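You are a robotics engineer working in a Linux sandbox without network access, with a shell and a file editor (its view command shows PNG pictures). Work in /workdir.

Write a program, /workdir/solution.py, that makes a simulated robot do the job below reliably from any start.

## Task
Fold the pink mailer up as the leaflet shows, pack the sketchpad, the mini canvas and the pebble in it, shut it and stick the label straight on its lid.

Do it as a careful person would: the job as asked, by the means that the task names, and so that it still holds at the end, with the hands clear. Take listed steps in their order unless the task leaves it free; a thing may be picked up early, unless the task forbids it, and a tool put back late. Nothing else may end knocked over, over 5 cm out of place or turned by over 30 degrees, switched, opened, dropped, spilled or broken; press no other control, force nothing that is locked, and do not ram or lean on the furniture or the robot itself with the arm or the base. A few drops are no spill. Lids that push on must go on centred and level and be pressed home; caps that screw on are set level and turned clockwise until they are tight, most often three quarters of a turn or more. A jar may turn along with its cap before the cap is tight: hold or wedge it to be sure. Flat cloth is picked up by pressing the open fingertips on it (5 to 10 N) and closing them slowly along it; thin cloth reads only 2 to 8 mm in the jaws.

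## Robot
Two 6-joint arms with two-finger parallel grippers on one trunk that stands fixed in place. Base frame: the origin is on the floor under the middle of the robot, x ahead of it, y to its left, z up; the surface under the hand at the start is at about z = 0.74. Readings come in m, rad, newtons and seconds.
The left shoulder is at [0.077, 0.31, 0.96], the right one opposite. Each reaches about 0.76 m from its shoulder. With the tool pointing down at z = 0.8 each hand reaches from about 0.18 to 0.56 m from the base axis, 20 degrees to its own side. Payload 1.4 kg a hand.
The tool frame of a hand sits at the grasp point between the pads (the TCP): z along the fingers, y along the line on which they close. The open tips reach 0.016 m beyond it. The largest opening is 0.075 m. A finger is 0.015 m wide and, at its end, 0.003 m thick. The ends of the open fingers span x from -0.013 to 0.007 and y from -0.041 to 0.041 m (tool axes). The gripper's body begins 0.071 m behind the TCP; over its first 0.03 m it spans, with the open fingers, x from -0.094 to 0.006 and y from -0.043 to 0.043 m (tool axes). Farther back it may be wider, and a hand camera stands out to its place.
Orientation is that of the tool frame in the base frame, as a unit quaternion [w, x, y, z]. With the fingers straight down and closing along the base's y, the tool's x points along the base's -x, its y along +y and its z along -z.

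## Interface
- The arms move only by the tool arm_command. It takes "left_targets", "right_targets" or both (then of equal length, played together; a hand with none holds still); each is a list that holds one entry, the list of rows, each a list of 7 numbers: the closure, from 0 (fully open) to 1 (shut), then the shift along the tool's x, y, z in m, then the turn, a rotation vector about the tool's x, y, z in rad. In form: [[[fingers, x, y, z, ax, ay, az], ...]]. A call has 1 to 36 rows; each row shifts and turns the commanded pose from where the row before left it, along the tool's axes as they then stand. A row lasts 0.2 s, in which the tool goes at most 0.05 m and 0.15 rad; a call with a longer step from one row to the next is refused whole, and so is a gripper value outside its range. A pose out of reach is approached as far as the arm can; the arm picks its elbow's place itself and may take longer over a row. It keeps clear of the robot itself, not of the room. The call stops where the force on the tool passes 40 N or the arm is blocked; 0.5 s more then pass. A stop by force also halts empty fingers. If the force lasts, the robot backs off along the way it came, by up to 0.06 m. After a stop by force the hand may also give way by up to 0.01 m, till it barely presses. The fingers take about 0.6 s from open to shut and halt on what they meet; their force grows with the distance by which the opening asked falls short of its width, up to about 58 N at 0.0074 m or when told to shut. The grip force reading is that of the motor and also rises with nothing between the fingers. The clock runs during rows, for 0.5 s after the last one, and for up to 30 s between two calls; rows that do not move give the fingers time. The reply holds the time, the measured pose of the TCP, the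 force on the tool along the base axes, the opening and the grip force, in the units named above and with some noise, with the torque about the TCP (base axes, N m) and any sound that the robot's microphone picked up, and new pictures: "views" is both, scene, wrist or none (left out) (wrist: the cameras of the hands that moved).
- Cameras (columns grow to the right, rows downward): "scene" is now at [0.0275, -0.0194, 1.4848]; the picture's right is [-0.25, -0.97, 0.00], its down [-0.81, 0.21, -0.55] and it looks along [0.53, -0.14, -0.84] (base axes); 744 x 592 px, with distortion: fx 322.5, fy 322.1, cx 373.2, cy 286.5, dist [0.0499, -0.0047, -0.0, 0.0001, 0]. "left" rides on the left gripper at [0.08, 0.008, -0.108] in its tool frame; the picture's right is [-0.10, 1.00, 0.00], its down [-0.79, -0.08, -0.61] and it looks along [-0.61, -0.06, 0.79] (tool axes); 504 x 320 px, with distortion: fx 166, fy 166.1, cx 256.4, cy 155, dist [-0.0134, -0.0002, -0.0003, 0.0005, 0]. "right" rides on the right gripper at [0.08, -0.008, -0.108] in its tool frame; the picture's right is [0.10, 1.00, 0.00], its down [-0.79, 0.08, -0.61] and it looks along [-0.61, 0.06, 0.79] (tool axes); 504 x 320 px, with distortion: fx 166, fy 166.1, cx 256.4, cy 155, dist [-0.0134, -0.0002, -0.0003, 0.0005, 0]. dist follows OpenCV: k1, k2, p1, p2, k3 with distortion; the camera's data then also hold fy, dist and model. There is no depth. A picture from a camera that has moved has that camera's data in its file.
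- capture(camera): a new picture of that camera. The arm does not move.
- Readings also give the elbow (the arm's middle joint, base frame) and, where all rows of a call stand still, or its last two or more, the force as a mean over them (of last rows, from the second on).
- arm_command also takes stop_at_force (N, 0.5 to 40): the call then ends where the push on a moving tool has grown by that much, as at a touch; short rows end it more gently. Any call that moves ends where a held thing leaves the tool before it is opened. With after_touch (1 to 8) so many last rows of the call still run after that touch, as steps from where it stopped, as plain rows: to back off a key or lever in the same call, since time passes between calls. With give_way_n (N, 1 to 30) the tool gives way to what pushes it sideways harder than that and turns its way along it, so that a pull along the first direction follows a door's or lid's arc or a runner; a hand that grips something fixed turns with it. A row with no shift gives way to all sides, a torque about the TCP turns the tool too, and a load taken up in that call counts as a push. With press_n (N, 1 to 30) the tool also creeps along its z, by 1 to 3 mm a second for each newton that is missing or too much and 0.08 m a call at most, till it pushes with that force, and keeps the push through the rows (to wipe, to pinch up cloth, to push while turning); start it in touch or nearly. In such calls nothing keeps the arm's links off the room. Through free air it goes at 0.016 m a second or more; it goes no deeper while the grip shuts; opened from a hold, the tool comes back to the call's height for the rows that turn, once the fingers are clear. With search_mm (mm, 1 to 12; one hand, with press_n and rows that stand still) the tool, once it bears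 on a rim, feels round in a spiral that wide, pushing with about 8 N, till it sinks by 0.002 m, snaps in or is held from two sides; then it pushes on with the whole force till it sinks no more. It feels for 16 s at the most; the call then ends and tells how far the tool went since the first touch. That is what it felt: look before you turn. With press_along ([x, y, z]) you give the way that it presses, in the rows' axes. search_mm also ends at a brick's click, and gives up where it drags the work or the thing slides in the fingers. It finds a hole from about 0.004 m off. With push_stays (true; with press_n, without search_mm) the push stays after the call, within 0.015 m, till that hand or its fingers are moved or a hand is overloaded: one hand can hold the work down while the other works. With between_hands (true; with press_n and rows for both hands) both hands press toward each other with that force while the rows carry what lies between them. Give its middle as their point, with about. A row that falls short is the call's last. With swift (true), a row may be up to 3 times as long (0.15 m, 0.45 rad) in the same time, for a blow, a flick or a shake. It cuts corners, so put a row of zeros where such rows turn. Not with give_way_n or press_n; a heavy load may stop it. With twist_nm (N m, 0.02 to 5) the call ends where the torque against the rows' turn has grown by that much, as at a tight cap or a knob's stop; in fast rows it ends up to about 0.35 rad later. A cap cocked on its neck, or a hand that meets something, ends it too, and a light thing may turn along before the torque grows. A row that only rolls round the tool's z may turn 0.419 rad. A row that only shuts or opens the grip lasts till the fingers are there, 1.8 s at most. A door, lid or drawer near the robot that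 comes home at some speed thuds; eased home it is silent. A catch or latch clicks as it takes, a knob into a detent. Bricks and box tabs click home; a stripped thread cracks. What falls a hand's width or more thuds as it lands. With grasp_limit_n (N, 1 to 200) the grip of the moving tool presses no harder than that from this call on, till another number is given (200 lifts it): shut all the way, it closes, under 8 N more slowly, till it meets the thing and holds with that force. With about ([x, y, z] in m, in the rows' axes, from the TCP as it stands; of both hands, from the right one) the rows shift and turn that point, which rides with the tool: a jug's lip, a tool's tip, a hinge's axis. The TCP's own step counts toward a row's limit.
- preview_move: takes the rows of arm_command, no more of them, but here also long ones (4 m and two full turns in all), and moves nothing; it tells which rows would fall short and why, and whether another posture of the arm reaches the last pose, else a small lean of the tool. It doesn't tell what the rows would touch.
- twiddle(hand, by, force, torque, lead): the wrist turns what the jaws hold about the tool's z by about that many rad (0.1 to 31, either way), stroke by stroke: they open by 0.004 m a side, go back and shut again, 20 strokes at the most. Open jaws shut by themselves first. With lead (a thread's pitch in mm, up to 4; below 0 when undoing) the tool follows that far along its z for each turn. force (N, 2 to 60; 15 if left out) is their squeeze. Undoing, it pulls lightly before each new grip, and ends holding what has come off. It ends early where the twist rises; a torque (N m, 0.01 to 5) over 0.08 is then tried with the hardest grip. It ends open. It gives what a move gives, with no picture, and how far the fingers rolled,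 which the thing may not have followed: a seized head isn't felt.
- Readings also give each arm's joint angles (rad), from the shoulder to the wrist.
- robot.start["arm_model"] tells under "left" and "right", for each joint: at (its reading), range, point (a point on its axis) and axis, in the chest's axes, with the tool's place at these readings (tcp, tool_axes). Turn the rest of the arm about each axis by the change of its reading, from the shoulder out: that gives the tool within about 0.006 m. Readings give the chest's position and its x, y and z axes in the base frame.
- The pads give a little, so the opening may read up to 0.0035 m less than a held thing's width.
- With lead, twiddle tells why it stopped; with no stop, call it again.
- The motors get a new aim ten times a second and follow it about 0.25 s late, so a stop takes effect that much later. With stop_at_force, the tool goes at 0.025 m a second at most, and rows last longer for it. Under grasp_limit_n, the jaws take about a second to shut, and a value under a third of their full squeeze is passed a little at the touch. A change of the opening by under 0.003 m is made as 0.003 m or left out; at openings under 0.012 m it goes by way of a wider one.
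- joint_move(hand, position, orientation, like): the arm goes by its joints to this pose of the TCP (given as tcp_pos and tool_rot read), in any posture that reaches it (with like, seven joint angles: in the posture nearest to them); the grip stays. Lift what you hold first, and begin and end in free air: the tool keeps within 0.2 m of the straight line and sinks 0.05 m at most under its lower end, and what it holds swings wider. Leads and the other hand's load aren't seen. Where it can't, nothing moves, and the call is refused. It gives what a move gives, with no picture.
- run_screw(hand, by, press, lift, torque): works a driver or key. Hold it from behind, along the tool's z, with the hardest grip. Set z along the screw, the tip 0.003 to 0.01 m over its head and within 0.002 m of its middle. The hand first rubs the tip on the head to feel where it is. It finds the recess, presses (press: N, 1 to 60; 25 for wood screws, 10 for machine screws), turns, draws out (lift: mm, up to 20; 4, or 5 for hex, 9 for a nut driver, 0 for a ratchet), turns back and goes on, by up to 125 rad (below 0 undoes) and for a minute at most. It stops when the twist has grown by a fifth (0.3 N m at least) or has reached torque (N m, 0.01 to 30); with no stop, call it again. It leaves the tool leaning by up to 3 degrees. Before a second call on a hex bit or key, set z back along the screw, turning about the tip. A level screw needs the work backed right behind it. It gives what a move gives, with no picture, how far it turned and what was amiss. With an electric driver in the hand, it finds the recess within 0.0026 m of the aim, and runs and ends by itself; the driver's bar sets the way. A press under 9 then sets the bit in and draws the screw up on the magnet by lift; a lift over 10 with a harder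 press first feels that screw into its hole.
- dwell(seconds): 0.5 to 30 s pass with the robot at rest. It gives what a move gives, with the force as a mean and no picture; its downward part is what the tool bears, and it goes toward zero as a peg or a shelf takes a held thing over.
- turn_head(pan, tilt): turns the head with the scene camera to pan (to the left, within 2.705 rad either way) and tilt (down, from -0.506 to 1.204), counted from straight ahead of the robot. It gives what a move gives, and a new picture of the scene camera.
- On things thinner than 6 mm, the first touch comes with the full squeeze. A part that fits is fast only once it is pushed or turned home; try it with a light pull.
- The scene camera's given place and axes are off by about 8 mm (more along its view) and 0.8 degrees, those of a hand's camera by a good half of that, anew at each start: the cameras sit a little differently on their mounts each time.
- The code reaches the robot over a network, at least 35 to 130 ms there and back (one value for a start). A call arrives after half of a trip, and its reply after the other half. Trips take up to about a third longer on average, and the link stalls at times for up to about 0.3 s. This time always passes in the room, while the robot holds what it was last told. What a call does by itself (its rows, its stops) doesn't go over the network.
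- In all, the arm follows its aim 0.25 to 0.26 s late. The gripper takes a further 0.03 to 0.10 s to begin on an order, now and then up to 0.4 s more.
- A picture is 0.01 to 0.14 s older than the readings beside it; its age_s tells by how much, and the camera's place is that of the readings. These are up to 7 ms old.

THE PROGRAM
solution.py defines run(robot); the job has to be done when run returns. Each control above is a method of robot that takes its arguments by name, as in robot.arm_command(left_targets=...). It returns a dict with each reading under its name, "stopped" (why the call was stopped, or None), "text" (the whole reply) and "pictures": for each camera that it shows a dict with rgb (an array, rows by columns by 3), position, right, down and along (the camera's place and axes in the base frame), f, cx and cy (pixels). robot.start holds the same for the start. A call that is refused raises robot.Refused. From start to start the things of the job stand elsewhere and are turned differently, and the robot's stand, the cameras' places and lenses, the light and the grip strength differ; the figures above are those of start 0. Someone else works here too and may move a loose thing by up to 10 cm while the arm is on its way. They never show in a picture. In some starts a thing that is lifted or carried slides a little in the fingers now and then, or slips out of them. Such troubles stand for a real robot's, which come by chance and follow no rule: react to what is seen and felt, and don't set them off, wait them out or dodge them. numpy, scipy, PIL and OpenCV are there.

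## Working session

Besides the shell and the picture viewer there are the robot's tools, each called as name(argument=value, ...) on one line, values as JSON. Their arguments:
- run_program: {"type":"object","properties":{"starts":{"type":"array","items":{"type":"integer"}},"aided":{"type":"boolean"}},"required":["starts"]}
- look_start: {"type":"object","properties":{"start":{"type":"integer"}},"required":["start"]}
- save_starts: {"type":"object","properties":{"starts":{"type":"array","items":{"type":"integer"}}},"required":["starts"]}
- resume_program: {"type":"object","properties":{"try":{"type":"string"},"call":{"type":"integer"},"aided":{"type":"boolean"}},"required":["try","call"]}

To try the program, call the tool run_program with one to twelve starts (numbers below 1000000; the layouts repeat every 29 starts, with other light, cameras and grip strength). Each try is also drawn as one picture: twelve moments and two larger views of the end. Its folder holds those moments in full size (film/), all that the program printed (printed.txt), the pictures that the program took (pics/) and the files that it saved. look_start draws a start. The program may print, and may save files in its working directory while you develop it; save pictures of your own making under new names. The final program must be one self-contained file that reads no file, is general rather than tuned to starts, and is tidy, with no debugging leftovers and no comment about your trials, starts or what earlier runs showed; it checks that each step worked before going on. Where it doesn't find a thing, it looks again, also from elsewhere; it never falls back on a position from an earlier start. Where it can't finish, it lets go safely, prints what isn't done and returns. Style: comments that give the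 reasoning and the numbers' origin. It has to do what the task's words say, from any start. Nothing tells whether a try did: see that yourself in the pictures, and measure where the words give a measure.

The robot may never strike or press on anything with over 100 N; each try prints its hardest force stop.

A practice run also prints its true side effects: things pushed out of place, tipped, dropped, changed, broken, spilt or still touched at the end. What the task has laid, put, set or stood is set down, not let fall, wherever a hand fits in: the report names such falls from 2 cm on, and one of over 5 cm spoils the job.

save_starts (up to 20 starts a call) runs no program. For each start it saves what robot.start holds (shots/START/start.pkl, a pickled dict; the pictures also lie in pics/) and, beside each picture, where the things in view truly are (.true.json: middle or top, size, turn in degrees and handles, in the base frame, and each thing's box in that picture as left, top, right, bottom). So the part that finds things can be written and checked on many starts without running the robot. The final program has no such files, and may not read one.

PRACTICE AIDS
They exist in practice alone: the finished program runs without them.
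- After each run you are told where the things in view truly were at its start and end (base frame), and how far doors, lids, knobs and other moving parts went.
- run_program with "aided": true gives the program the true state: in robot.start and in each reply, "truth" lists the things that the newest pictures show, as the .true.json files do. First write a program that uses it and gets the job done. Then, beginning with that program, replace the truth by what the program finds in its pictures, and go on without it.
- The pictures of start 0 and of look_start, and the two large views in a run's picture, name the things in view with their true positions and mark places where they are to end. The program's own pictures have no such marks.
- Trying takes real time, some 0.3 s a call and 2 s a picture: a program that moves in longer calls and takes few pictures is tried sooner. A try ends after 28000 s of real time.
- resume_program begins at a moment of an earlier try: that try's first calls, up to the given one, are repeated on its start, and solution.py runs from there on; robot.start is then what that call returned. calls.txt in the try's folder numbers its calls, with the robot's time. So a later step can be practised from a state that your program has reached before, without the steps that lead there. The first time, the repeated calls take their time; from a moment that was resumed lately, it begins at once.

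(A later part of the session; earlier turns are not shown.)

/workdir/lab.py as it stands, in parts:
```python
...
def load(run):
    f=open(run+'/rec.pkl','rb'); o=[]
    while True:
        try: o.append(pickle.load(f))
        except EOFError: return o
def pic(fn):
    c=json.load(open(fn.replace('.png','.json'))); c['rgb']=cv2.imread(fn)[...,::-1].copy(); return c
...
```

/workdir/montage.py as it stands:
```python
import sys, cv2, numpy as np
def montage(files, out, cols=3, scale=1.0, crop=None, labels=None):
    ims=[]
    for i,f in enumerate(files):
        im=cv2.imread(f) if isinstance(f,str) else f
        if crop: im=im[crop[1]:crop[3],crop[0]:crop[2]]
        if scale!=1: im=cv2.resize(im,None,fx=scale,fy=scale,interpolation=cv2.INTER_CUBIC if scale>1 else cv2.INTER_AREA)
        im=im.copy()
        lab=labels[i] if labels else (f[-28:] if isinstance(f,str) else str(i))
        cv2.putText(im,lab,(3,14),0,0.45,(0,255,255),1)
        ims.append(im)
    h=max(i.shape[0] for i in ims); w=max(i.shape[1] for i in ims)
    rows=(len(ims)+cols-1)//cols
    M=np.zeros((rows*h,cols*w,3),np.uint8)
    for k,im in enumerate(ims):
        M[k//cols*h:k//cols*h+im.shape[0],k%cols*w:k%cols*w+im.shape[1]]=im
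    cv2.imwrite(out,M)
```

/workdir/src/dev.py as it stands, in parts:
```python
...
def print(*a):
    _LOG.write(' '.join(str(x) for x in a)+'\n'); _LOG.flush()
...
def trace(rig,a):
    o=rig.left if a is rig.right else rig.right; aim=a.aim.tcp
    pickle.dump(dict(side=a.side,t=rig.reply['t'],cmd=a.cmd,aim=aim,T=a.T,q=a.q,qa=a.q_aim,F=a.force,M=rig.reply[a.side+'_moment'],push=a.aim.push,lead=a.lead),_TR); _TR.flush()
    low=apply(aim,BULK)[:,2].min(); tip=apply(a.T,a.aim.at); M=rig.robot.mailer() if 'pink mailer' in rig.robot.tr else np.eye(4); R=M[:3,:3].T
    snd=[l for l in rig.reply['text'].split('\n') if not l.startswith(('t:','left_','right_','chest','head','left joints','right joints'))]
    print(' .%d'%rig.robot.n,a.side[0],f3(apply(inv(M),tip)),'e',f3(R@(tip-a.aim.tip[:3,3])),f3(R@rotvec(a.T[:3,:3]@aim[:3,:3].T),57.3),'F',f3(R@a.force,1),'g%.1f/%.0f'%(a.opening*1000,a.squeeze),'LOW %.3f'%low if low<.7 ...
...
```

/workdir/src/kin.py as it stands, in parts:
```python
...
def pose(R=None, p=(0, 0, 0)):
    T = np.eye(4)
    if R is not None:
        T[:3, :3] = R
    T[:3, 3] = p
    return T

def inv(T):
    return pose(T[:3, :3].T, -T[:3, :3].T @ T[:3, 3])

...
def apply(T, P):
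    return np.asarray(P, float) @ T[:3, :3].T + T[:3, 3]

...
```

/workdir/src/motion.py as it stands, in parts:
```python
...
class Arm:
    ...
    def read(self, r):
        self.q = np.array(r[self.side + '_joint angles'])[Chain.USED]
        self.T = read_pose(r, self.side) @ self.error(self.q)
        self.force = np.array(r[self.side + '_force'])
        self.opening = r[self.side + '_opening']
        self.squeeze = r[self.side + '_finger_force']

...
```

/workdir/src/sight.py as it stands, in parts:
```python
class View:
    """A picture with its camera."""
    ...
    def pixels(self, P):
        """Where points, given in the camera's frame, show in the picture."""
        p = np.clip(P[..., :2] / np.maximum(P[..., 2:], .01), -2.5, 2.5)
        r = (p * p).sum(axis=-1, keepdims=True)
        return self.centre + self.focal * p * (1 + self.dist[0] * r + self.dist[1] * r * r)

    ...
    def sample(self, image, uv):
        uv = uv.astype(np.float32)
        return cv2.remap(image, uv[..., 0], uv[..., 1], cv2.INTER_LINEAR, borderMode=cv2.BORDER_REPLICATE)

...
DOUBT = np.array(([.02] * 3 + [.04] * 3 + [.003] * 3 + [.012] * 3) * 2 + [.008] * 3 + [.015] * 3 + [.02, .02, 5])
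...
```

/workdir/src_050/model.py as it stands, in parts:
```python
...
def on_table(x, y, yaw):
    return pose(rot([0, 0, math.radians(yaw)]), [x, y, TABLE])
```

View /workdir/m1.png

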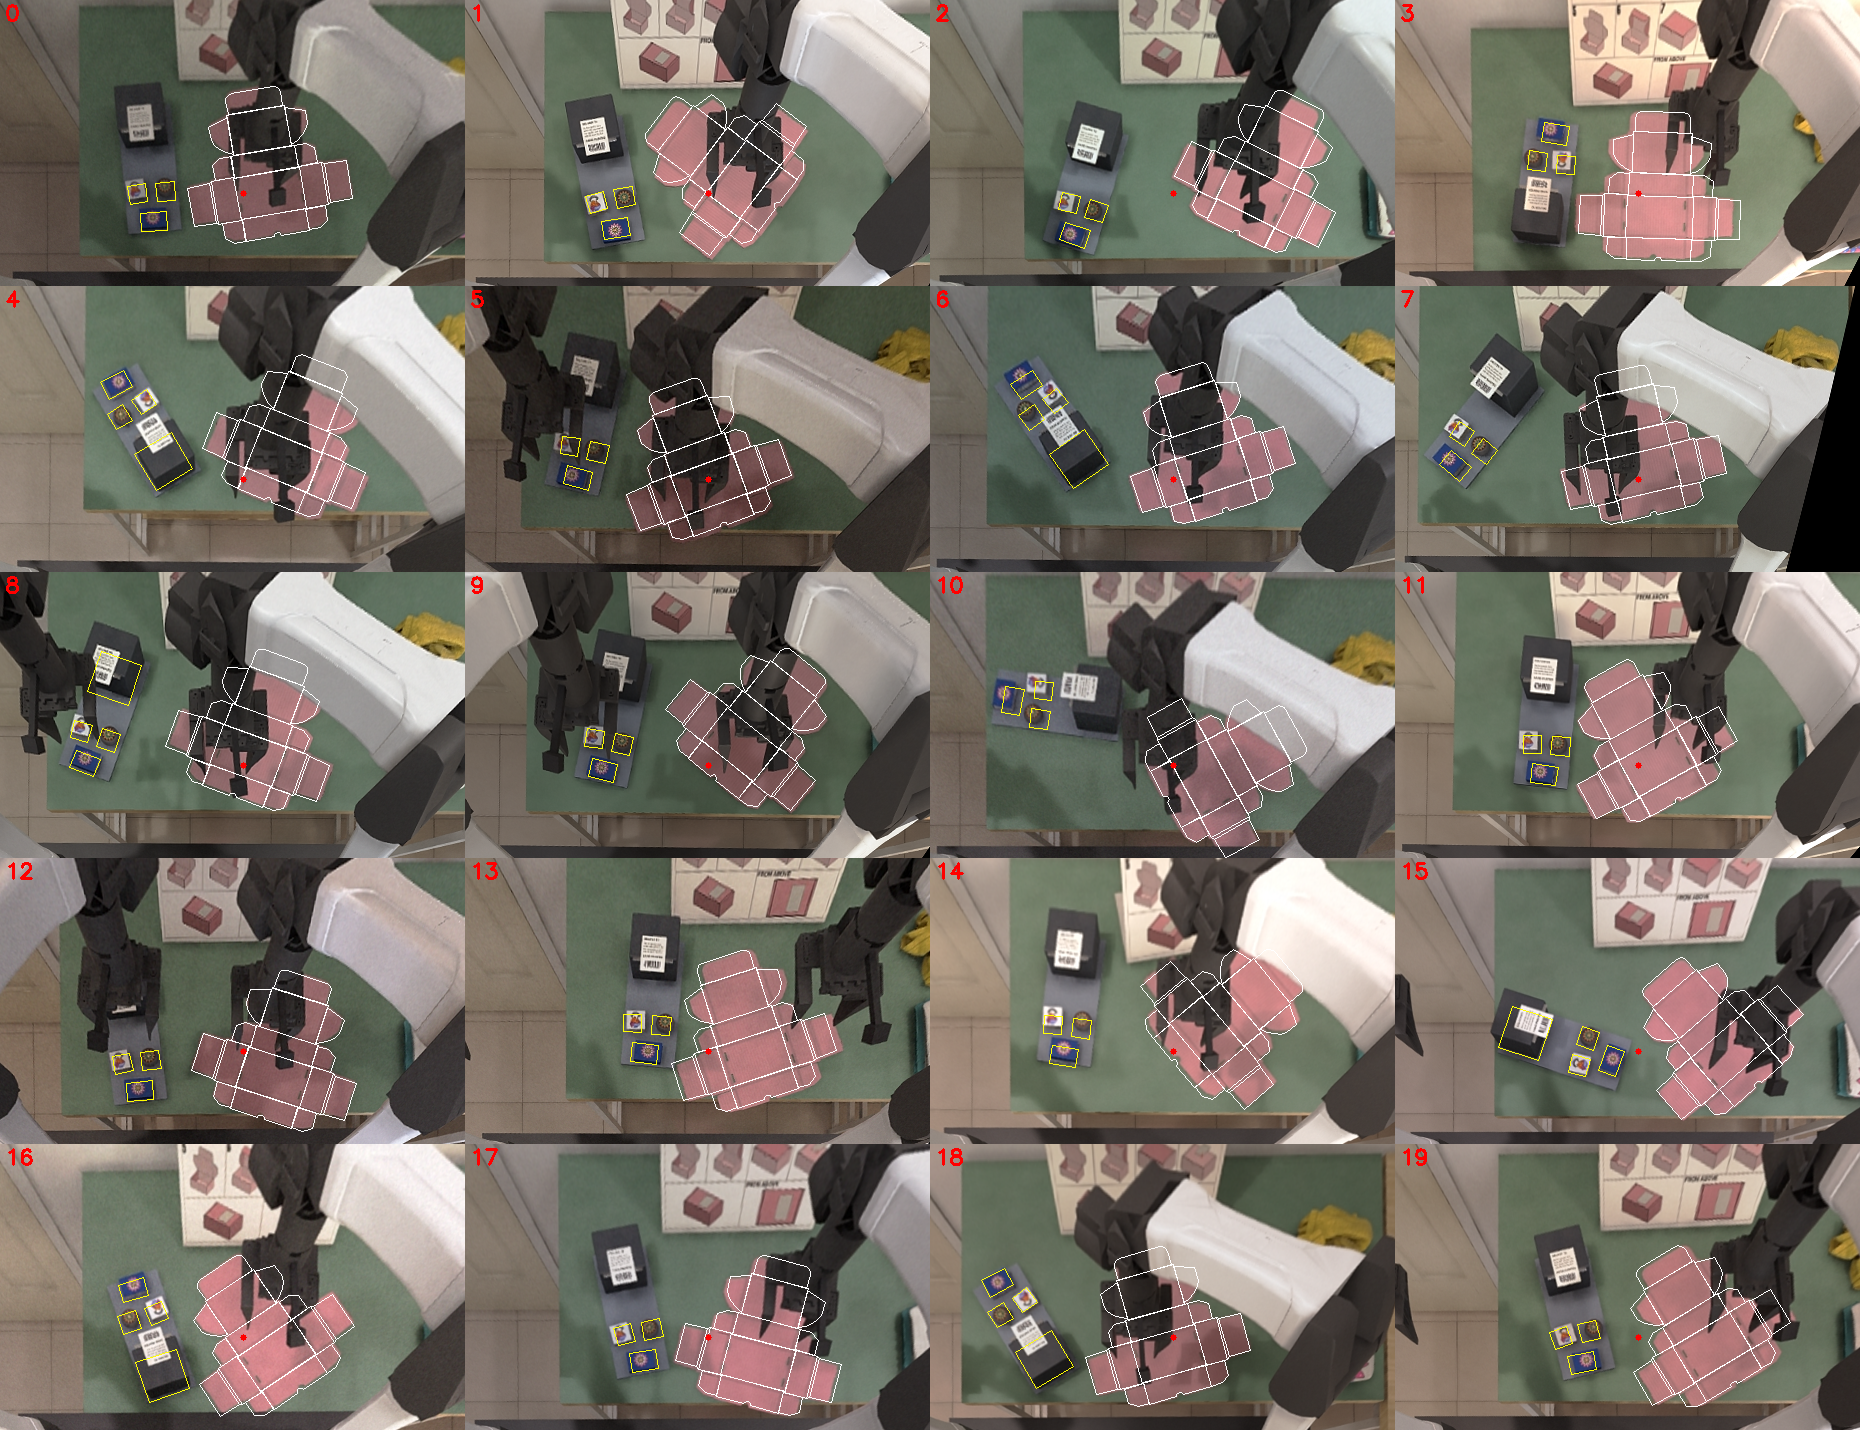

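```bash
cd /workdir; cp -r src src_064; cat > t8.py <<'P'
from lab import *
def truth(i):
    return {x['name']:x for c in ['scene','left','right'] for x in json.load(open(f'shots/{i}/pics/000_{c}.true.json'))['things']}
def rect(v,F,hx,hy,res):
    X,Y=np.meshgrid(np.arange(-hx,hx,res),np.arange(hy,-hy,-res))
    P=apply(inv(v.pose)@F,np.dstack([X,Y,0*X])); return v.sample(v.rgb,v.pixels(P))
ims=[]
for i in (0,1,3,4,6,7,10,13,15,17):
    t=truth(i)['label']; v=View(pic(f'shots/{i}/pics/000_scene.png'))
    F=on_table(*t['centre'][:2],t['yaw'])@pose(p=[0,-.06,.02])
    ims.append(rect(v,F,.11,.25,.0014))
a=np.hstack(ims)[...,::-1].astype(np.uint8)
fs=sorted(glob.glob('runs/050*/pics/*left.png'))+sorted(glob.glob('runs/063*/pics/*left.png'))+sorted(glob.glob('runs/064*/pics/*right.png'))
print([f[5:8]+f.split('/')[-1][:3] for f in fs])
hand=[cv2.imread(f) for f in ('shots/5/pics/000_left.png','shots/12/pics/000_left.png','shots/8/pics/000_left.png')]
b=np.hstack(hand); b=np.pad(b,((0,0),(0,a.shape[1]-b.shape[1]),(0,0)))
cv2.imwrite('m1.png',np.vstack([a,b]))
P
python3 t8.py
```

```text
['050317', '050331', '050336', '050345', '050350', '050358', '050364', '050368', '050389', '050394', '050396', '050401', '050404', '063414', '063418', '063420', '063422', '063425', '063429', '063432', '064451', '064454', '064459', '064462']
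```

View /workdir/m1.png

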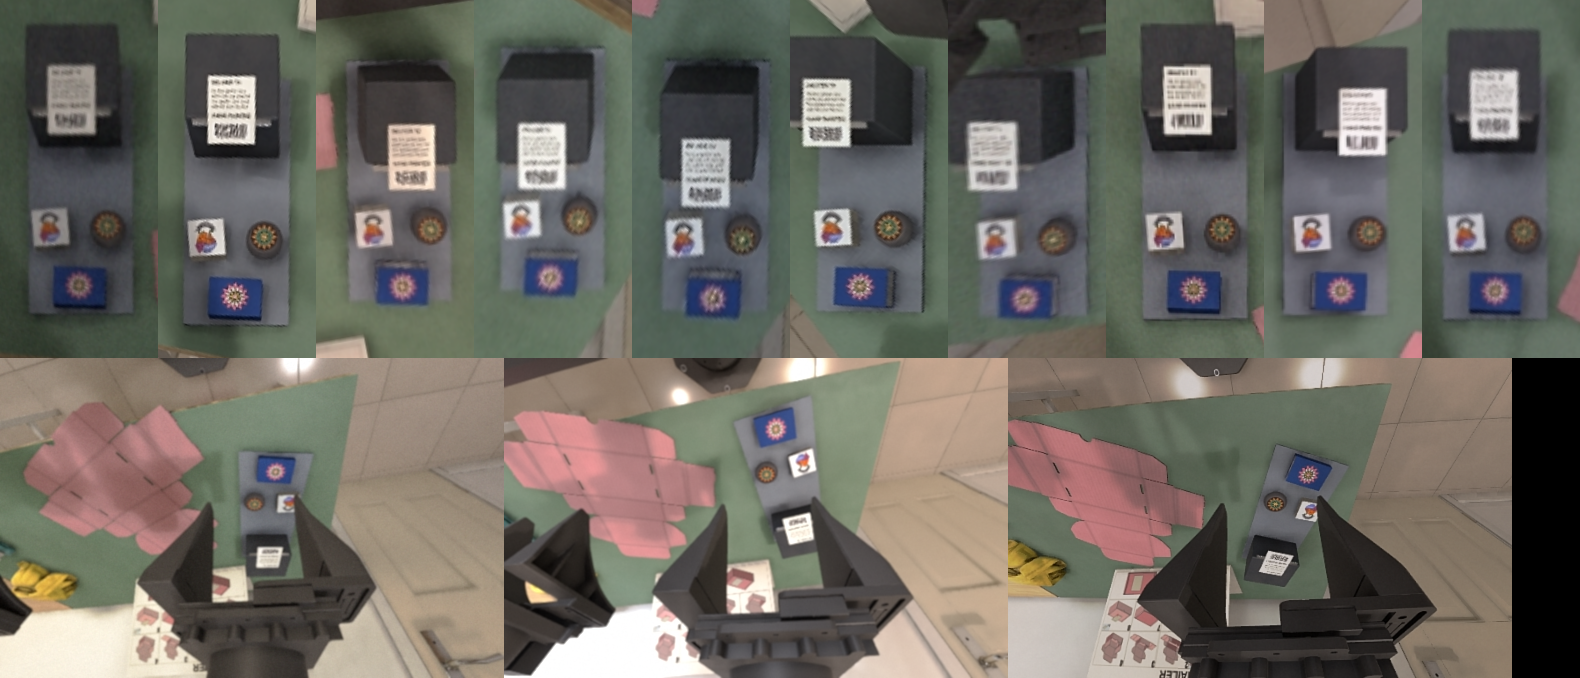

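```bash
cd /workdir; rm -f src/exp_fold.py src/fold_047.py src/fold_049.py
cat > src/kin.py <<'E'
"""Folds the pink mailer, packs it, shuts it and labels it.

Lengths are in m and forces in N. Angles of the task are in degrees, those of joints in rad.

The mailer's frame has its origin under the middle of the base, X along the long side to the right, Y towards the lid
and Z up. s is -1 for its left side and 1 for its right, t is -1 for its front and 1 for its back.

Every step is a function of the rig that can also be rehearsed, that is, gone through on the model alone. That is how
a grip, a lean of the hand or a place for the mailer is chosen: by rehearsing the choices and taking one with room
to spare. Pictures before each touch correct both the mailer's place and the arms' own errors; pictures after it give
the creases' angles, and these decide which step comes next.
"""
import collections
import itertools
import math
import re

import cv2
import numpy as np
from scipy.spatial import cKDTree
from scipy.spatial.transform import Rotation


# ---------------------------------------------------------------------------------------------------------- geometry

UP = np.array([0., 0., 1.])


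def sin(degrees):
    return math.sin(math.radians(degrees))


def cos(degrees):
    return math.cos(math.radians(degrees))


def polar(r, degrees):
    return np.array([r * cos(degrees), r * sin(degrees)])


def wrap(degrees, period=360):
    return (degrees + period / 2) % period - period / 2


def length(v):
    return math.sqrt(np.dot(v, v))


def unit(v):
    return np.asarray(v, float) / length(v)


def cross(a, b):
    return np.array([a[1] * b[2] - a[2] * b[1], a[2] * b[0] - a[0] * b[2], a[0] * b[1] - a[1] * b[0]])


def rot(vector):
    return cv2.Rodrigues(np.asarray(vector, float))[0]


def spin(degrees):
    return rot(math.radians(degrees) * UP)


def rotvec(R):
    return Rotation.from_matrix(R).as_rotvec()


def pose(R=None, p=(0, 0, 0)):
    T = np.eye(4)
    if R is not None:
        T[:3, :3] = R
    T[:3, 3] = p
    return T


def inv(T):
    return pose(T[:3, :3].T, -T[:3, :3].T @ T[:3, 3])


def nudge(change):
    """The pose for a shift and a rotation vector."""
    return pose(rot(change[3:6]), change[:3])


def apply(T, points):
    return np.asarray(points, float) @ T[:3, :3].T + T[:3, 3]


def axes(z, x):
    """The rotation with that z axis whose x axis lies as near to x as it can."""
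    z = unit(z)
    x = unit(np.asarray(x, float) - z * np.dot(x, z))
    return np.array([x, cross(z, x), z]).T


def heading_of(T):
    return math.degrees(math.atan2(T[1, 0], T[0, 0]))


def between(A, B, share):
    turn = rotvec(A[:3, :3].T @ B[:3, :3])
    return pose(A[:3, :3] @ rot(share * turn), A[:3, 3] + share * (B[:3, 3] - A[:3, 3]))


def steps(A, B, shift, turn):
    """Into how many steps of at most that shift and that turn (rad) the way from A to B has to be cut."""
    angle = math.acos(max(-1., min(1., ((A[:3, :3] * B[:3, :3]).sum() - 1) / 2)))
    return max(1, math.ceil(length(B[:3, 3] - A[:3, 3]) / shift - 1e-6), math.ceil(angle / turn - 1e-4))


# -------------------------------------------------------------------------------------------------------------- arms

# The links and ranges of the arm_model in robot.start, without the third joint, which is fixed. A slew joint and three
# parallel pitch joints keep the arm in one upright plane, so that its angles for a pose can be had in closed form.
FOOT = np.array([.06, .3, .96])
SHOULDER, UPPER_ARM, FOREARM, CRANK, WRIST = .02, .264, .245, .06, .074
WRIST_TO_TCP = np.array([.044, 0, .166])
RANGES = np.array([[-2.583, 3.019], [-1.536, 2.06], [.035, 3.054], [-1.536, 1.536], [.035, 3.107], [-2.06, 2.06]])
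STRAIGHT_ELBOW = math.atan2(CRANK, FOREARM)

Linkage = collections.namedtuple('Linkage', 'tool points axes')


def linkage(s, q):
    """The tool's pose, and a point and the axis of each joint, of the left (s = -1) or the right arm."""
    out = np.array([math.cos(s * q[0]), math.sin(s * q[0]), 0])
    across = np.array([-out[1], out[0], 0])

    def ahead(pitch):
        return math.sin(pitch) * out + math.cos(pitch) * UP

    foot = FOOT * [1, -s, 1]
    shoulder = foot + SHOULDER * out
    elbow = shoulder + UPPER_ARM * ahead(q[1])
    wrist = elbow + FOREARM * ahead(q[1] + q[2]) - CRANK * ahead(q[1] + q[2] + math.pi / 2)
    along, normal = ahead(q[1] + q[2] + q[3]), ahead(q[1] + q[2] + q[3] + math.pi / 2)
    centre = wrist + WRIST * along
    z = s * math.cos(q[4]) * across + math.sin(q[4]) * along
    x = math.cos(q[5]) * normal + math.sin(s * q[5]) * cross(z, normal)
    R = np.array([x, cross(z, x), z]).T
    return Linkage(pose(R, centre + R @ WRIST_TO_TCP), np.array([foot, shoulder, elbow, wrist, centre, centre]),
                   np.array([s * UP, across, across, across, s * normal, s * z]))


def joints(s, T):
    """The angles for a pose of the tool, elbow up and wrist unflipped; beyond its reach the arm is straight."""
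    x, z = T[:3, 0], T[:3, 2]
    centre = T[:3, 3] - T[:3, :3] @ WRIST_TO_TCP - FOOT * [1, -s, 1]
    slew = math.atan2(centre[1], centre[0])
    out = np.array([math.cos(slew), math.sin(slew), 0])
    pitch = math.atan2(z @ out, z[2]) % (2 * math.pi)
    r, h = centre @ out - SHOULDER - WRIST * math.sin(pitch), centre[2] - WRIST * math.cos(pitch)
    fore = math.hypot(FOREARM, CRANK)
    bend = math.acos(max(-1., min(1., (r * r + h * h - UPPER_ARM ** 2 - fore ** 2) / (2 * UPPER_ARM * fore))))
    lift = math.atan2(r, h) - math.atan2(fore * math.sin(bend), UPPER_ARM + fore * math.cos(bend))
    normal = math.cos(pitch) * out - math.sin(pitch) * UP
    return np.array([s * slew, lift, bend + STRAIGHT_ELBOW, pitch - lift - bend - STRAIGHT_ELBOW,
                     math.acos(s * (z[1] * out[0] - z[0] * out[1])), s * math.atan2(x @ cross(z, normal), x @ normal)])


def jacobian(links, point):
    """How a point of the hand shifts (rows 0 to 2) and the hand turns (rows 3 to 5) with each joint."""
    return np.vstack([cross(links.axes.T, (point - links.points).T), links.axes.T])
E
cat > t8.py <<'P'
import pickle,glob,time
exec(open('src/kin.py').read())
def load(run):
    f=open(run+'/rec.pkl','rb'); o=[]
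    while True:
        try: o.append(pickle.load(f))
        except EOFError: return o
np.set_printoptions(precision=2,suppress=True)
for run in ('runs/027_start7','runs/027_start5','runs/049_start7','runs/063_start7'):
  for side,s in (('left',-1),('right',1)):
    E=[];Q=[]
    for n,k,r in load(run):
        if side+'_tcp_pos' not in r: continue
        q=np.array(r[side+'_joint angles'])[[0,1,3,4,5,6]]; w,x,y,z=r[side+'_tool_rot']
        T=pose(Rotation.from_quat([x,y,z,w]).as_matrix(),r[side+'_tcp_pos']); L=linkage(s,q).tool
        E.append(np.r_[(L[:3,3]-T[:3,3])*1000,rotvec(L[:3,:3]@T[:3,:3].T)*1000]); Q.append(joints(s,L)-q)
    E=np.array(E); print(run,side,E.mean(0),E.std(0),abs(np.array(Q)).max().round(6))
t=time.time()
for _ in range(1000): joints(1,linkage(1,q).tool)
print(time.time()-t)
P
python3 t8.py
```

```text
runs/027_start7 left [-0.21 -0.21  0.23  0.01 -1.09  0.01] [0.08 0.12 0.07 0.89 0.33 0.2 ] 0.0
runs/027_start7 right [ 0.02 -0.05  0.28  0.01  0.11  0.12] [0.26 0.28 0.31 0.97 1.35 1.01] 0.0Traceback (most recent call last):
  File "/workdir/t8.py", line 12, in <module>
    for n,k,r in load(run):
                 ~~~~^^^^^
  File "/workdir/t8.py", line 4, in load
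    f=open(run+'/rec.pkl','rb'); o=[]
FileNotFoundError: [Errno 2] No such file or directory: 'runs/027_start5/rec.pkl'
```

```bash
cd /workdir
cat > src/model.py <<'E'


# -------------------------------------------------------------------------------------------------------- the mailer

TABLE = .74
CARD = .003
WALL = {-1: 'front', 1: 'back'}


def ear(t, s):
    return WALL[t] + ' ear', s


def panels():
    """The flat blank in mm, as measured in close pictures of it.

    name: (parent, a point of the crease, the way the panel extends from it, its cut edges as chains of points)
    """
    def mirrored(chain):
        return [(-x, y) for x, y in chain[::-1]]

    def corners(*points):
        return [[p] for p in points]

    front = [(90, -122)] + [(10 * cos(a), -122 + 10 * sin(a)) for a in (0, 30, 60)]
    tuck = [(77.5, 236.6)] + [(57.5 + 20 * cos(a), 275 + 20 * sin(a)) for a in (0, 22.5, 45, 67.5, 90)]
    blank = {'base': (None, (0, 0), (0, 1), corners((93.1, -59), (93.1, 59), (-93.1, 59), (-93.1, -59))),
             'front': ('base', (0, -59), (0, -1), [[(90, -59)], front + [(0, -112)] + mirrored(front), [(-90, -59)]]),
             'back': ('base', (0, 59), (0, 1), corners((90, 59), (90, 121.5), (-90, 121.5), (-90, 59))),
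             'lid': ('back', (0, 121.5), (0, 1), corners((82, 121.5), (82, 236.6), (-82, 236.6), (-82, 121.5))),
             'tuck': ('lid', (0, 236.6), (0, 1), [tuck + mirrored(tuck)])}
    back_ear = [(90, 61), (145.7, 61), (145.7, 104), (122, 120), (90, 120)]
    wing = [(82, 125), (100, 133), (117, 146), (130, 160), (137, 174), (137, 212), (82, 230)]
    for s in (-1, 1):
        for name, parent, x, chains in [
                ('front ear', 'front', 90, [[(x, -y) for x, y in back_ear]]),
                ('back ear', 'back', 90, [back_ear]),
                ('outer', 'base', 93.1, [[(93.1, -60.5), (156.3, -60.5)], [(156.3, 60.5), (93.1, 60.5)]]),
                ('top', ('outer', s), 156.3, corners((156.3, -60.5), (163.1, -56), (163.1, 56), (156.3, 60.5))),
                ('inner', ('top', s), 163.1, [[(163.1, -56), (225.2, -54), (225.2, 54), (163.1, 56)]]),
                ('wing', 'lid', 82, [wing])]:
            blank[name, s] = parent, (s * x, 0), (s, 0), [[(s * px, py) for px, py in chain] for chain in chains]
    return blank


PANELS = panels()
NAMES = list(PANELS)
OUTLINES = [np.vstack(chains) / 1000 for *_, chains in PANELS.values()]
SLOTS = [[(s * x, t * y) for x, y in ((85, 20), (85, 44), (88.5, 44), (88.5, 20), (85, 20))]
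         for s in (-1, 1) for t in (-1, 1)]


def inside(points, outline):
    """Which of the points lie within the polygon (by counting crossings)."""
    a, b = outline, np.roll(outline, 1, axis=0)
    x, y = points[:, :1], points[:, 1:2]
    passes = (a[:, 1] > y) != (b[:, 1] > y)
    return (passes & (x < a[:, 0] + (y - a[:, 1]) * (b[:, 0] - a[:, 0]) / (b[:, 1] - a[:, 1] + 1e-12))).sum(1) % 2 == 1


def around(outline, step):
    """Points along a polygon, at most a step apart."""
    return np.vstack([np.linspace(a, b, 1 + int(length(b - a) / step), endpoint=False)
                      for a, b in zip(outline, np.roll(outline, -1, axis=0))])


def spread_over(outline, step):
    """Points on a polygon's rim and within it, with z = 0."""
    (x0, y0), (x1, y1) = outline.min(axis=0), outline.max(axis=0)
    grid = np.mgrid[x0 + step:x1 - step / 2:step, y0 + step:y1 - step / 2:step].reshape(2, -1).T
    return np.pad(np.vstack([around(outline, step), grid[inside(grid, outline)]]), ((0, 0), (0, 1)))


def rectangle(width, depth):
    return np.array([(1, 1), (-1, 1), (-1, -1), (1, -1)]) * [width / 2, depth / 2]


SURFACES = [spread_over(outline, .018) for outline in OUTLINES]


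def panel_poses(angles):
    """The pose of each panel's middle plane in the mailer's frame, for the creases' angles in the order of NAMES."""
    poses = {}
    for (name, (parent, point, outward, _)), angle in zip(PANELS.items(), angles):
        R = rot(math.radians(angle) * np.array([outward[1], -outward[0], 0.]))
        p = np.array([*point, 0]) / 1000
        poses[name] = poses[parent] @ pose(R, p - R @ p) if parent else pose(p=[0, 0, CARD / 2])
    return np.array(list(poses.values()))


@functools.lru_cache(maxsize=16)
def card_points(angles):
    return np.vstack([apply(T, points) for T, points in zip(panel_poses(angles), SURFACES)])


def on_table(x, y, yaw):
    return pose(spin(yaw), [x, y, TABLE])


def place_of(T):
    return np.array([T[0, 3], T[1, 3], heading_of(T)])


def rest_after(bend):
    """Where a crease springs back to: it is elastic up to 23 degrees and keeps two thirds of what goes beyond."""
    return max(0, .68 * (bend - 23))


class Mailer:
    """What is known of the mailer: its place (x, y, heading of its X) and the angles of its creases."""

    def __init__(self, place):
        self.place, self.angle = np.array(place, float), dict.fromkeys(NAMES, 0.)

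    @property
    def frame(self):
        return on_table(*self.place)

    def bend(self, angles):
        self.angle = {**self.angle, **angles}

    def points(self, frame=None):
        return apply(self.frame if frame is None else frame, card_points(tuple(self.angle.values())))
E
sed -i 's/^import itertools$/import functools\nimport itertools/' src/kin.py
cat > src/motion.py <<'E'


# --------------------------------------------------------------------------------------------------------- waypoints

class Trouble(Exception):
    """A step can't be done, or hasn't gone as it should."""


OPEN = .075
HARD = 200                                   # the grasp limit that lifts the limit
TIP = np.array([.001, 0, .016])              # between the fingers' ends, in the tool's frame
FRONT = (0, -1, 0)


def downward(force):
    return 0, 0, -force


class Way:
    """A waypoint: the pose of the hand's point `at`, the opening asked of the jaws and the force wanted there."""

    def __init__(self, tip, at, grip, push=(0, 0, 0), speed=.2, turn=.65, wait=0):
        self.tip, self.at, self.grip, self.push = tip, np.asarray(at, float), grip, np.asarray(push, float)
        self.speed, self.turn, self.wait = speed, turn, wait

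    @property
    def tcp(self):
        return self.tip @ pose(p=-self.at)


def way_to(tcp, grip, **pace):
    return Way(tcp @ pose(p=TIP), TIP, grip, **pace)


def way(frame, tip, camera, lean=(0, 0), finger=None, gap=OPEN, grip=None, push=(0, 0, 0), back=0, **pace):
    """The waypoint for fingers that point down at tip, with everything given in the frame's axes.

    The camera is on the side that `camera` names and the hand leans by so many degrees towards X and Y. tip is the end
    of the finger on the side that `finger` names, or else the middle between the two, `back` up from their ends. The
    jaws are `gap` apart, though they may be told to go to `grip`.
    """
    R = rot([0, math.radians(lean[0]), 0]) @ rot([-math.radians(lean[1]), 0, 0]) @ axes(-UP, camera)
    side = 0 if finger is None else np.sign(R[:, 1] @ finger)
    return Way(frame @ pose(R, tip), TIP + [0, side * gap / 2, -back], gap if grip is None else grip,
               frame[:3, :3] @ np.asarray(push, float), **pace)


def pair(frame, a, b, camera, lean, share=0, grip=None, push=(0, 0, 0), **pace):
    """The waypoint with one fingertip at a and the other at b; the push acts at that share of the way from a to b."""
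    a, b = np.asarray(a, float), np.asarray(b, float)
    gap, line = length(b - a), unit(b - a)
    z = cross(line, camera)
    R = axes(-np.sign(z[2]) * z, cross(z, line))
    R = R @ rot([0, -math.radians(np.dot(lean, unit(R[:2, 0]))), 0])
    return Way(frame @ pose(R, a + share * (b - a)), TIP + [0, (share - .5) * gap * np.sign(R[:, 1] @ line), 0],
               gap if grip is None else grip, frame[:3, :3] @ np.asarray(push, float), **pace)


# ----------------------------------------------------------------------------------------------------------- one arm

# The joints are springs with friction: their stiffness (N m / rad) and how far (rad) each trails a slow command. A force
# is made by commanding as far beyond the touch as the springs need for it, which the noisy force reading can't upset.
STIFFNESS = np.array([80., 80., 80., 10., 10., 10.])
DEAD_BAND = np.array([.004, .011, .009, .005, .007, .006])

# Balls that stand for the arm: three on the forearm, two on the wrist, and these in the tool's frame for the gripper,
# its camera and its fingers. Against the shelf on the trunk, all from the wrist on count with their own radii.
HAND_BALLS = np.array([[-.044, 0, -.125], [-.044, 0, -.085], [.08, 0, -.108], [-.022, 0, -.04], [-.003, 0, 0]])
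RADII = np.array([.06, .05, .04, .063, .047, .047, .05, .025, .03, .006])
SHELF, SHELF_RADII = np.array([[-1, -.461, .847], [.201, .461, .86]]), np.array([.063, .047, .047, .009, -.002, .018, -.01])
# The corners of the gripper's body and of the camera, which reach the table first when the hand leans.
CORNERS = np.array(list(itertools.product((-.094, .006), (-.043, .043), (-.071, -.101)))
                   + list(itertools.product((.06, .1), (-.025, .025), (-.09, -.125))))


def hand_gap(tcp, opening, points):
    """How far the nearest of the points is from the fingers, the gripper's body and the camera, or a little less.

    A finger is straight on the camera's side, slopes at 45 degrees on the other, and thickens outwards.
    """
    P = (points - tcp[:3, 3]) @ tcp[:3, :3]
    P = P[(P * P).sum(axis=1) < .25 ** 2]
    x, y, up = P[:, 0], abs(P[:, 1]), TIP[2] - P[:, 2]
    beyond = y - opening / 2
    finger = np.max([x - .0065, (-.004 - up - x) / 1.41, -up, up - .087, -beyond,
                     beyond - np.interp(up, (0, .02, .045), (.003, .006, .015))], axis=0)
    body = np.max([x - .006, -.094 - x, y - .045, .087 - up, up - .19], axis=0)
    camera = np.max([-x, x - .1, y - .025, .106 - up, up - .141], axis=0)
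    return np.min([finger, body, camera], initial=.1)


def ball_gap(centres, radii, points):
    return (np.sqrt(cdist(centres, points, 'sqeuclidean').min(axis=1, initial=1)) - radii).min()


class Arm:
    """One arm. Poses are where the hand really is, as far as pictures have shown; only `told` is in the motors' terms."""

    def __init__(self, side, start):
        self.side, self.s = side, 1 if side == 'right' else -1
        self.offsets, self.rest = np.zeros(6), np.eye(4)
        self.read(start)
        self.rebase(self.opening)
        self.mount, self.mount_errors = inv(self.told) @ View(start['pictures'][side]).pose, []
        self.let_go, self.load = None, 0     # while it holds: how to let go, or the radius of what it carries

    def read(self, reply):
        self.q = np.delete(reply[self.side + '_joint angles'], 2)
        self.opening = reply[self.side + '_opening']

    def pose_at(self, q):
        return linkage(self.s, q + self.offsets).tool @ self.rest

    def solve(self, tcp):
        return joints(self.s, tcp @ inv(self.rest)) - self.offsets

    @property
    def tcp(self):
        return self.pose_at(self.q)

    @property
    def lag(self):
        """From the last waypoint to where its point of the hand has come to rest."""
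        return apply(self.tcp, self.aim.at) - self.aim.tip[:3, 3]

    def rebase(self, grip):
        """Goes on from where the hand stands, as the controller does after a stop, give or take some millimetres."""
        self.told, self.grip, self.exact = linkage(self.s, self.q).tool, grip, False
        self.aim, self.q_aim, self.lead = way_to(self.tcp, grip), self.q, np.zeros(6)

    def correct(self, change):
        """Takes in what a picture has told: six offsets of the joints, then a shift and a turn of the hand."""
        self.offsets, self.rest = self.offsets + change[:6], self.rest @ nudge(change[6:])
        self.aim.tip = self.pose_at(self.q_aim) @ pose(p=self.aim.at)

    def balls(self, q):
        tool, (_, _, elbow, wrist, centre, _), _ = linkage(self.s, q)
        return np.vstack([elbow, (2 * elbow + wrist) / 3, (elbow + 2 * wrist) / 3, wrist, centre, apply(tool, HAND_BALLS)])

    def give(self, q, at, push):
        """How far the joints yield when the hand's point `at` pushes with that force."""
        if not push.any():
            return 0
        links = linkage(self.s, q)
        return push @ jacobian(links, apply(links.tool, at))[:3] / STIFFNESS

    def plan(self, ways):
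        """Cuts the waypoints up into rows. Returns these, as (opening, pose to tell), and the state after them."""
        rows, q, told, A, grip = [], self.q_aim, self.told, self.aim, self.aim.grip
        lead = np.clip(self.lead + 2 * (q - self.q), -DEAD_BAND, DEAD_BAND)
        for B in ways:
            count = max(min(steps(T, B.tip, .2 * B.speed, .2 * B.turn) for T in (A.tip, A.tcp @ pose(p=B.at))),
                        math.ceil(abs(B.grip - A.grip) / .03), math.ceil(length(B.push - A.push) / 8))
            for u in np.arange(1, count + 1) / count:
                at, before = A.at + u * (B.at - A.at), q
                q = self.solve(between(A.tip, B.tip, u) @ pose(p=-at))
                lead = np.clip(lead + 3 * (q - before), -DEAD_BAND, DEAD_BAND)
                beyond = q + lead + self.give(q, at, A.push + u * (B.push - A.push))
                goal = linkage(self.s, np.clip(beyond, RANGES[:, 0] + .01, RANGES[:, 1] - .01)).tool
                # The jaws don't make changes of under 3 mm truly, so small ones are saved up.
                wanted = A.grip + u * (B.grip - A.grip)
                if u == 1 or min(abs(wanted - grip), abs(wanted - B.grip)) >= .004:
                    grip = wanted
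                parts = steps(told, goal, .048, .145)
                rows += [(grip, between(told, goal, (k + 1) / parts)) for k in range(parts)]
                told = goal
            rows += rows[-1:] * B.wait
            A = B
        return rows, (A, q, lead)

    def row(self, grip, goal):
        step = inv(self.told) @ goal
        self.grip, self.told = grip, goal
        return [float(np.clip(1 - grip / OPEN, 0, 1)), *step[:3, 3].tolist(), *rotvec(step[:3, :3]).tolist()]

    def resume(self, rows):
        """The rest of a move that was stopped, led in from where the hand has been left."""
        (grip, goal), self.told, self.exact = rows[0], linkage(self.s, self.q).tool, False
        count = steps(self.told, goal, .03, .12)
        return [(grip, between(self.told, goal, (k + 1) / count)) for k in range(count)] + rows[1:]


# ----------------------------------------------------------------------------------------------------------- the rig

class Rig:
    """The robot and what is known of its surroundings. It carries moves out or, while rehearsing, only weighs them."""

    def __init__(self, robot):
        self.robot, self.heard = robot, ''
        self.arms = self.left, self.right = Arm('left', robot.start), Arm('right', robot.start)
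        self.box, self.desk = None, Desk()
        self.doubt, self.head_error = np.diag(DOUBT ** 2), np.eye(4)
        self.rehearsing, self.ease, self.floor, self.why = False, 1, 0, ''

    def other(self, arm):
        return self.left if arm is self.right else self.right

    def call(self, control, **arguments):
        try:
            reply = getattr(self.robot, control)(**arguments)
        except self.robot.Refused as refusal:
            for arm in self.arms:
                arm.rebase(arm.grip)
            raise Trouble(f'refused: {refusal}') from None
        self.heard += ''.join(re.findall(r'heard:.*', reply['text']))
        for arm in self.arms:
            if arm.side + '_opening' in reply:
                arm.read(reply)
        return reply

    # Rehearsing

    def need(self, room, least, plenty, why):
        """Notes how much room a rehearsed move has for something: an ease of 0 at the least, of 1 where it has plenty."""
        ease = (room - least) / (plenty - least)
        if self.rehearsing and ease < self.ease:
            self.ease, self.why = ease, why
            if ease <= self.floor:
                raise Trouble('no room: ' + why)

    def ease_of(self, step, *arguments, floor=0):
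        """Goes through a step without moving. Returns its least ease, or 0 as soon as that is no more than floor."""
        saved = [(part, dict(vars(part))) for part in (self, self.box, self.desk, *self.arms)]
        self.rehearsing, self.ease, self.floor = True, 1, floor
        try:
            step(self, *arguments)
            return self.ease
        except Trouble:
            return 0
        finally:
            why = self.why
            for part, state in saved:
                vars(part).update(state)
            self.why = why

    def choose(self, step, options, costs=None):
        """The arguments for which the step's ease, less their cost, is greatest; without costs, earlier ones are cheaper."""
        options = list(options)
        costs = np.linspace(0, .4, len(options)) if costs is None else costs
        least, most = (self.floor, self.ease) if self.rehearsing else (0, 1)
        best, score = None, -np.inf
        for k in np.argsort(costs, kind='stable'):
            if score + costs[k] >= most:
                break
            ease = self.ease_of(step, *options[k], floor=max(least, score + costs[k]))
            if ease > 0:
                best, score = options[k], min(ease, most) - costs[k]
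        if best is None:
            raise Trouble(f'no room to {step.__name__.replace("_", " ")}: {self.why}')
        trace_choice(self, step, best)  #dev
        return best

    def do(self, step, options, costs=None):
        return step(self, *self.choose(step, options, costs))

    def trunk_gap(self, balls):
        outside = np.maximum(0, np.maximum(SHELF[0] - balls[3:], balls[3:] - SHELF[1]))
        return (np.linalg.norm(outside, axis=1) - SHELF_RADII).min()

    def arms_gap(self, arm, balls):
        other = self.other(arm)
        return (cdist(balls, other.balls(other.q_aim)) - RADII[:, None] - RADII).min()

    def weigh(self, arm, w):
        """Rehearses one waypoint. The hand's way round the card is part of each step; the forearm's is checked here."""
        tcp = w.tcp
        q = arm.solve(tcp)
        beyond = q + arm.give(q, w.at, w.push)
        # A nearly straight elbow and a wrist near its singular poses follow their commands badly.
        self.need(min(q[2], beyond[2]) - STRAIGHT_ELBOW, .25, .5, 'out of reach')
        self.need(min((beyond - RANGES[:, 0]).min(), (RANGES[:, 1] - beyond).min()), .04, .16, 'a joint ends')
        self.need(min(q[4], math.pi - q[4]), .25, .4, 'the wrist is singular')
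        balls = arm.balls(beyond)
        self.need(self.trunk_gap(balls), .008, .025, 'the trunk')
        self.need(self.arms_gap(arm, balls), .005, .025, 'the other arm')
        self.need(apply(tcp, CORNERS)[:, 2].min() - TABLE, .002, .008, 'the table')
        things = self.desk.points()
        gap = max(w.grip, 2 * abs(w.at[1]))
        self.need(min(hand_gap(tcp, gap, things), ball_gap(balls[:5], RADII[:5], things)), .005, .018, 'other things')
        self.need(ball_gap(balls[1:4], RADII[1:4] - .015, self.box.points()), 0, .015, 'the mailer')
        arm.q_aim, arm.aim = q, w

    # Moving

    def move(self, arm, *ways, squeeze=None):
        """Takes a hand through waypoints, in straight lines. squeeze is the grasp limit from now on."""
        if self.rehearsing:
            for w in ways:
                self.weigh(arm, w)
            return
        rows, state = arm.plan(ways)
        queues = {arm: rows}
        while queues:
            count = min(36, max(map(len, queues.values())))
            arguments = {'grasp_limit_n': squeeze} if squeeze and len(queues) == 1 else {}
            for a, rows in queues.items():
                arguments[a.side + '_targets'] = [[a.row(*row) for row in (rows + rows[-1:] * count)[:count]]]
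            reply = self.call('arm_command', **arguments)
            slip = re.search(r'row (\d+).*left the tool', reply['stopped'] or '')
            if slip and not arm.load:
                # Card that slides from between the pads ends a call as a lost grip does, and both hands stop pushing.
                queues = {a: a.resume(queues.get(a, [])[int(slip[1]):] or [(a.grip, a.told)]) for a in self.arms}
            elif reply['stopped'] or 'out of reach' in reply['text']:
                for a in self.arms if reply['stopped'] else queues:
                    a.rebase(a.grip)
                trace(self, arm, reply)  #dev
                raise Trouble(reply['stopped'] or 'out of reach')
            else:
                queues = {a: rows[count:] for a, rows in queues.items() if rows[count:]}
        arm.aim, arm.q_aim, arm.lead = state
        trace(self, arm, reply)  #dev

    def trimmed(self, arm, w):
        """The waypoint, moved against the error with which the hand has reached its last one."""
        if not self.rehearsing:
            w.tip[:3, 3] -= arm.lag
        return w

    def clasp(self, arm, opening, squeeze=HARD):
        """Moves the jaws alone; such a row lasts till they are there."""
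        if not self.rehearsing:
            reply = self.call('arm_command', grasp_limit_n=squeeze, **{arm.side + '_targets': [[arm.row(opening, arm.told)]]})
            trace(self, arm, reply)  #dev
        arm.aim = Way(arm.aim.tip, arm.aim.at, opening, arm.aim.push)

    def free_room(self, arm, q, opening, points):
        """The least gap between the arm and anything at all, for moves through the air."""
        tcp, balls = arm.pose_at(q), arm.balls(q)
        tip = apply(tcp, TIP)
        return min(hand_gap(tcp, opening, points), ball_gap(balls[:5], RADII[:5] - .01, points),
                   ball_gap([tip], arm.load, points) if arm.load else 1, self.trunk_gap(balls), self.arms_gap(arm, balls),
                   apply(tcp, CORNERS)[:, 2].min() - TABLE, tip[2] - opening / 2 * abs(tcp[2, 1]) - TABLE)

    def route(self, arm, goal, opening):
        """Joint angles that lead to the goal through the air: straight, or by way of higher poses at either end."""
        points = np.vstack([self.desk.points(), self.box.points()] if self.box else [self.desk.points()])
        ends = [(arm.pose_at(q), self.free_room(arm, q, opening, points)) for q in (arm.q_aim, goal)]

        def sound(q):
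            return (q > RANGES[:, 0] + .03).all() and (q < RANGES[:, 1] - .03).all() and .2 < q[4] < 2.95

        def above(q, tcp):
            shifts = [h * way_out for h in (.04, .09, .16) for way_out in (UP, -tcp[:3, 2])]
            return [tuple(p) for p in [q] + [arm.solve(pose(p=d) @ tcp) for d in shifts] if p is q or sound(p)]

        def line(a, b):
            reach = abs(np.subtract(b, a)) @ [.5, .5, .4, .25, .2, .1]
            return np.linspace(a, b, 2 + int(reach / .035))

        @functools.lru_cache(maxsize=None)
        def spare(a, b):
            # 3 cm are wanted, since the arm cuts corners, but near the ends no more than these have themselves.
            least = 1
            for q in line(a, b):
                p = arm.pose_at(q)[:3, 3]
                wanted = min(.03, *(gap + .3 * length(p - tcp[:3, 3]) for tcp, gap in ends)) - .004
                least = min(least, self.free_room(arm, q, opening, points) - wanted)
            return least

        # Between the two ends, the hand may also pass a pose that is drawn in and up.
        highs = [(), *((((arm.q_aim[0] + goal[0]) / 2, lift, 1.4, 1.2, 1.57, (arm.q_aim[5] + goal[5]) / 2),) for lift in (.3, 0))]
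        routes = [(tuple(arm.q_aim), a, *high, b, tuple(goal))
                  for a in above(arm.q_aim, ends[0][0]) for b in above(goal, ends[1][0]) for high in highs]
        routes.sort(key=lambda route: sum(len(line(a, b)) for a, b in zip(route, route[1:]) if a != b))
        best, most = None, -np.inf
        for route in routes:
            least = 0
            for leg in sorted(zip(route, route[1:]), key=lambda leg: len(line(*leg))):
                least = min(least, spare(*leg)) if least > most else least
            if least > most:
                best, most = route, least
            if most >= 0:
                break
        trace_route(self, arm, best, most)  #dev
        return [line(a, b)[1:] for a, b in zip(best, best[1:]) if a != b]

    def travel(self, arm, w):
        if self.rehearsing:
            return self.weigh(arm, w)
        opening = arm.opening if arm.load else w.grip
        legs = self.route(arm, arm.solve(w.tcp), max(arm.opening, opening))
        ways = [way_to(arm.pose_at(q), arm.aim.grip if leg is legs[0] and len(legs) > 1 else w.grip, speed=.22, turn=.7)
                for leg in legs for q in leg]
        self.move(arm, *ways[:-1], Way(w.tip, w.at, w.grip, speed=.1, turn=.4), squeeze=None if arm.load else HARD)
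        if not arm.exact:
            # Rows only add to the commanded pose. A joint move sets it outright, which settles what a stop left open.
            x, y, z, scalar = Rotation.from_matrix(arm.told[:3, :3]).as_quat()
            self.call('joint_move', hand=arm.side, position=arm.told[:3, 3].tolist(), orientation=[scalar, x, y, z],
                      like=np.insert(arm.q_aim, 2, 0).tolist())
            arm.exact = True

    def park(self, arm):
        """Takes an arm aside, clear of the work and of the head camera's view."""
        w = way(np.eye(4), [.23, -arm.s * .49, .97], (-1, 0, 0), gap=OPEN, grip=arm.aim.grip)
        if length(arm.aim.tip[:3, 3] - w.tip[:3, 3]) > .03:
            if self.rehearsing:
                arm.q_aim, arm.aim = arm.solve(w.tcp), w
            else:
                self.travel(arm, w)

    def jump(self, arm, w):
        """Brings a hand to a waypoint through the air, after the other one has made way, unless that one is at work."""
        other = self.other(arm)
        if not (other.let_go or other.load):
            self.park(other)
        self.travel(arm, w)

    def release(self, *arms):
        for arm in arms:
            let_go, arm.let_go = arm.let_go, None
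            if let_go:
                let_go()
E
sed -i 's/^from scipy.spatial.transform/from scipy.spatial.distance import cdist\nfrom scipy.spatial.transform/' src/kin.py
```

```text
(no output)
```

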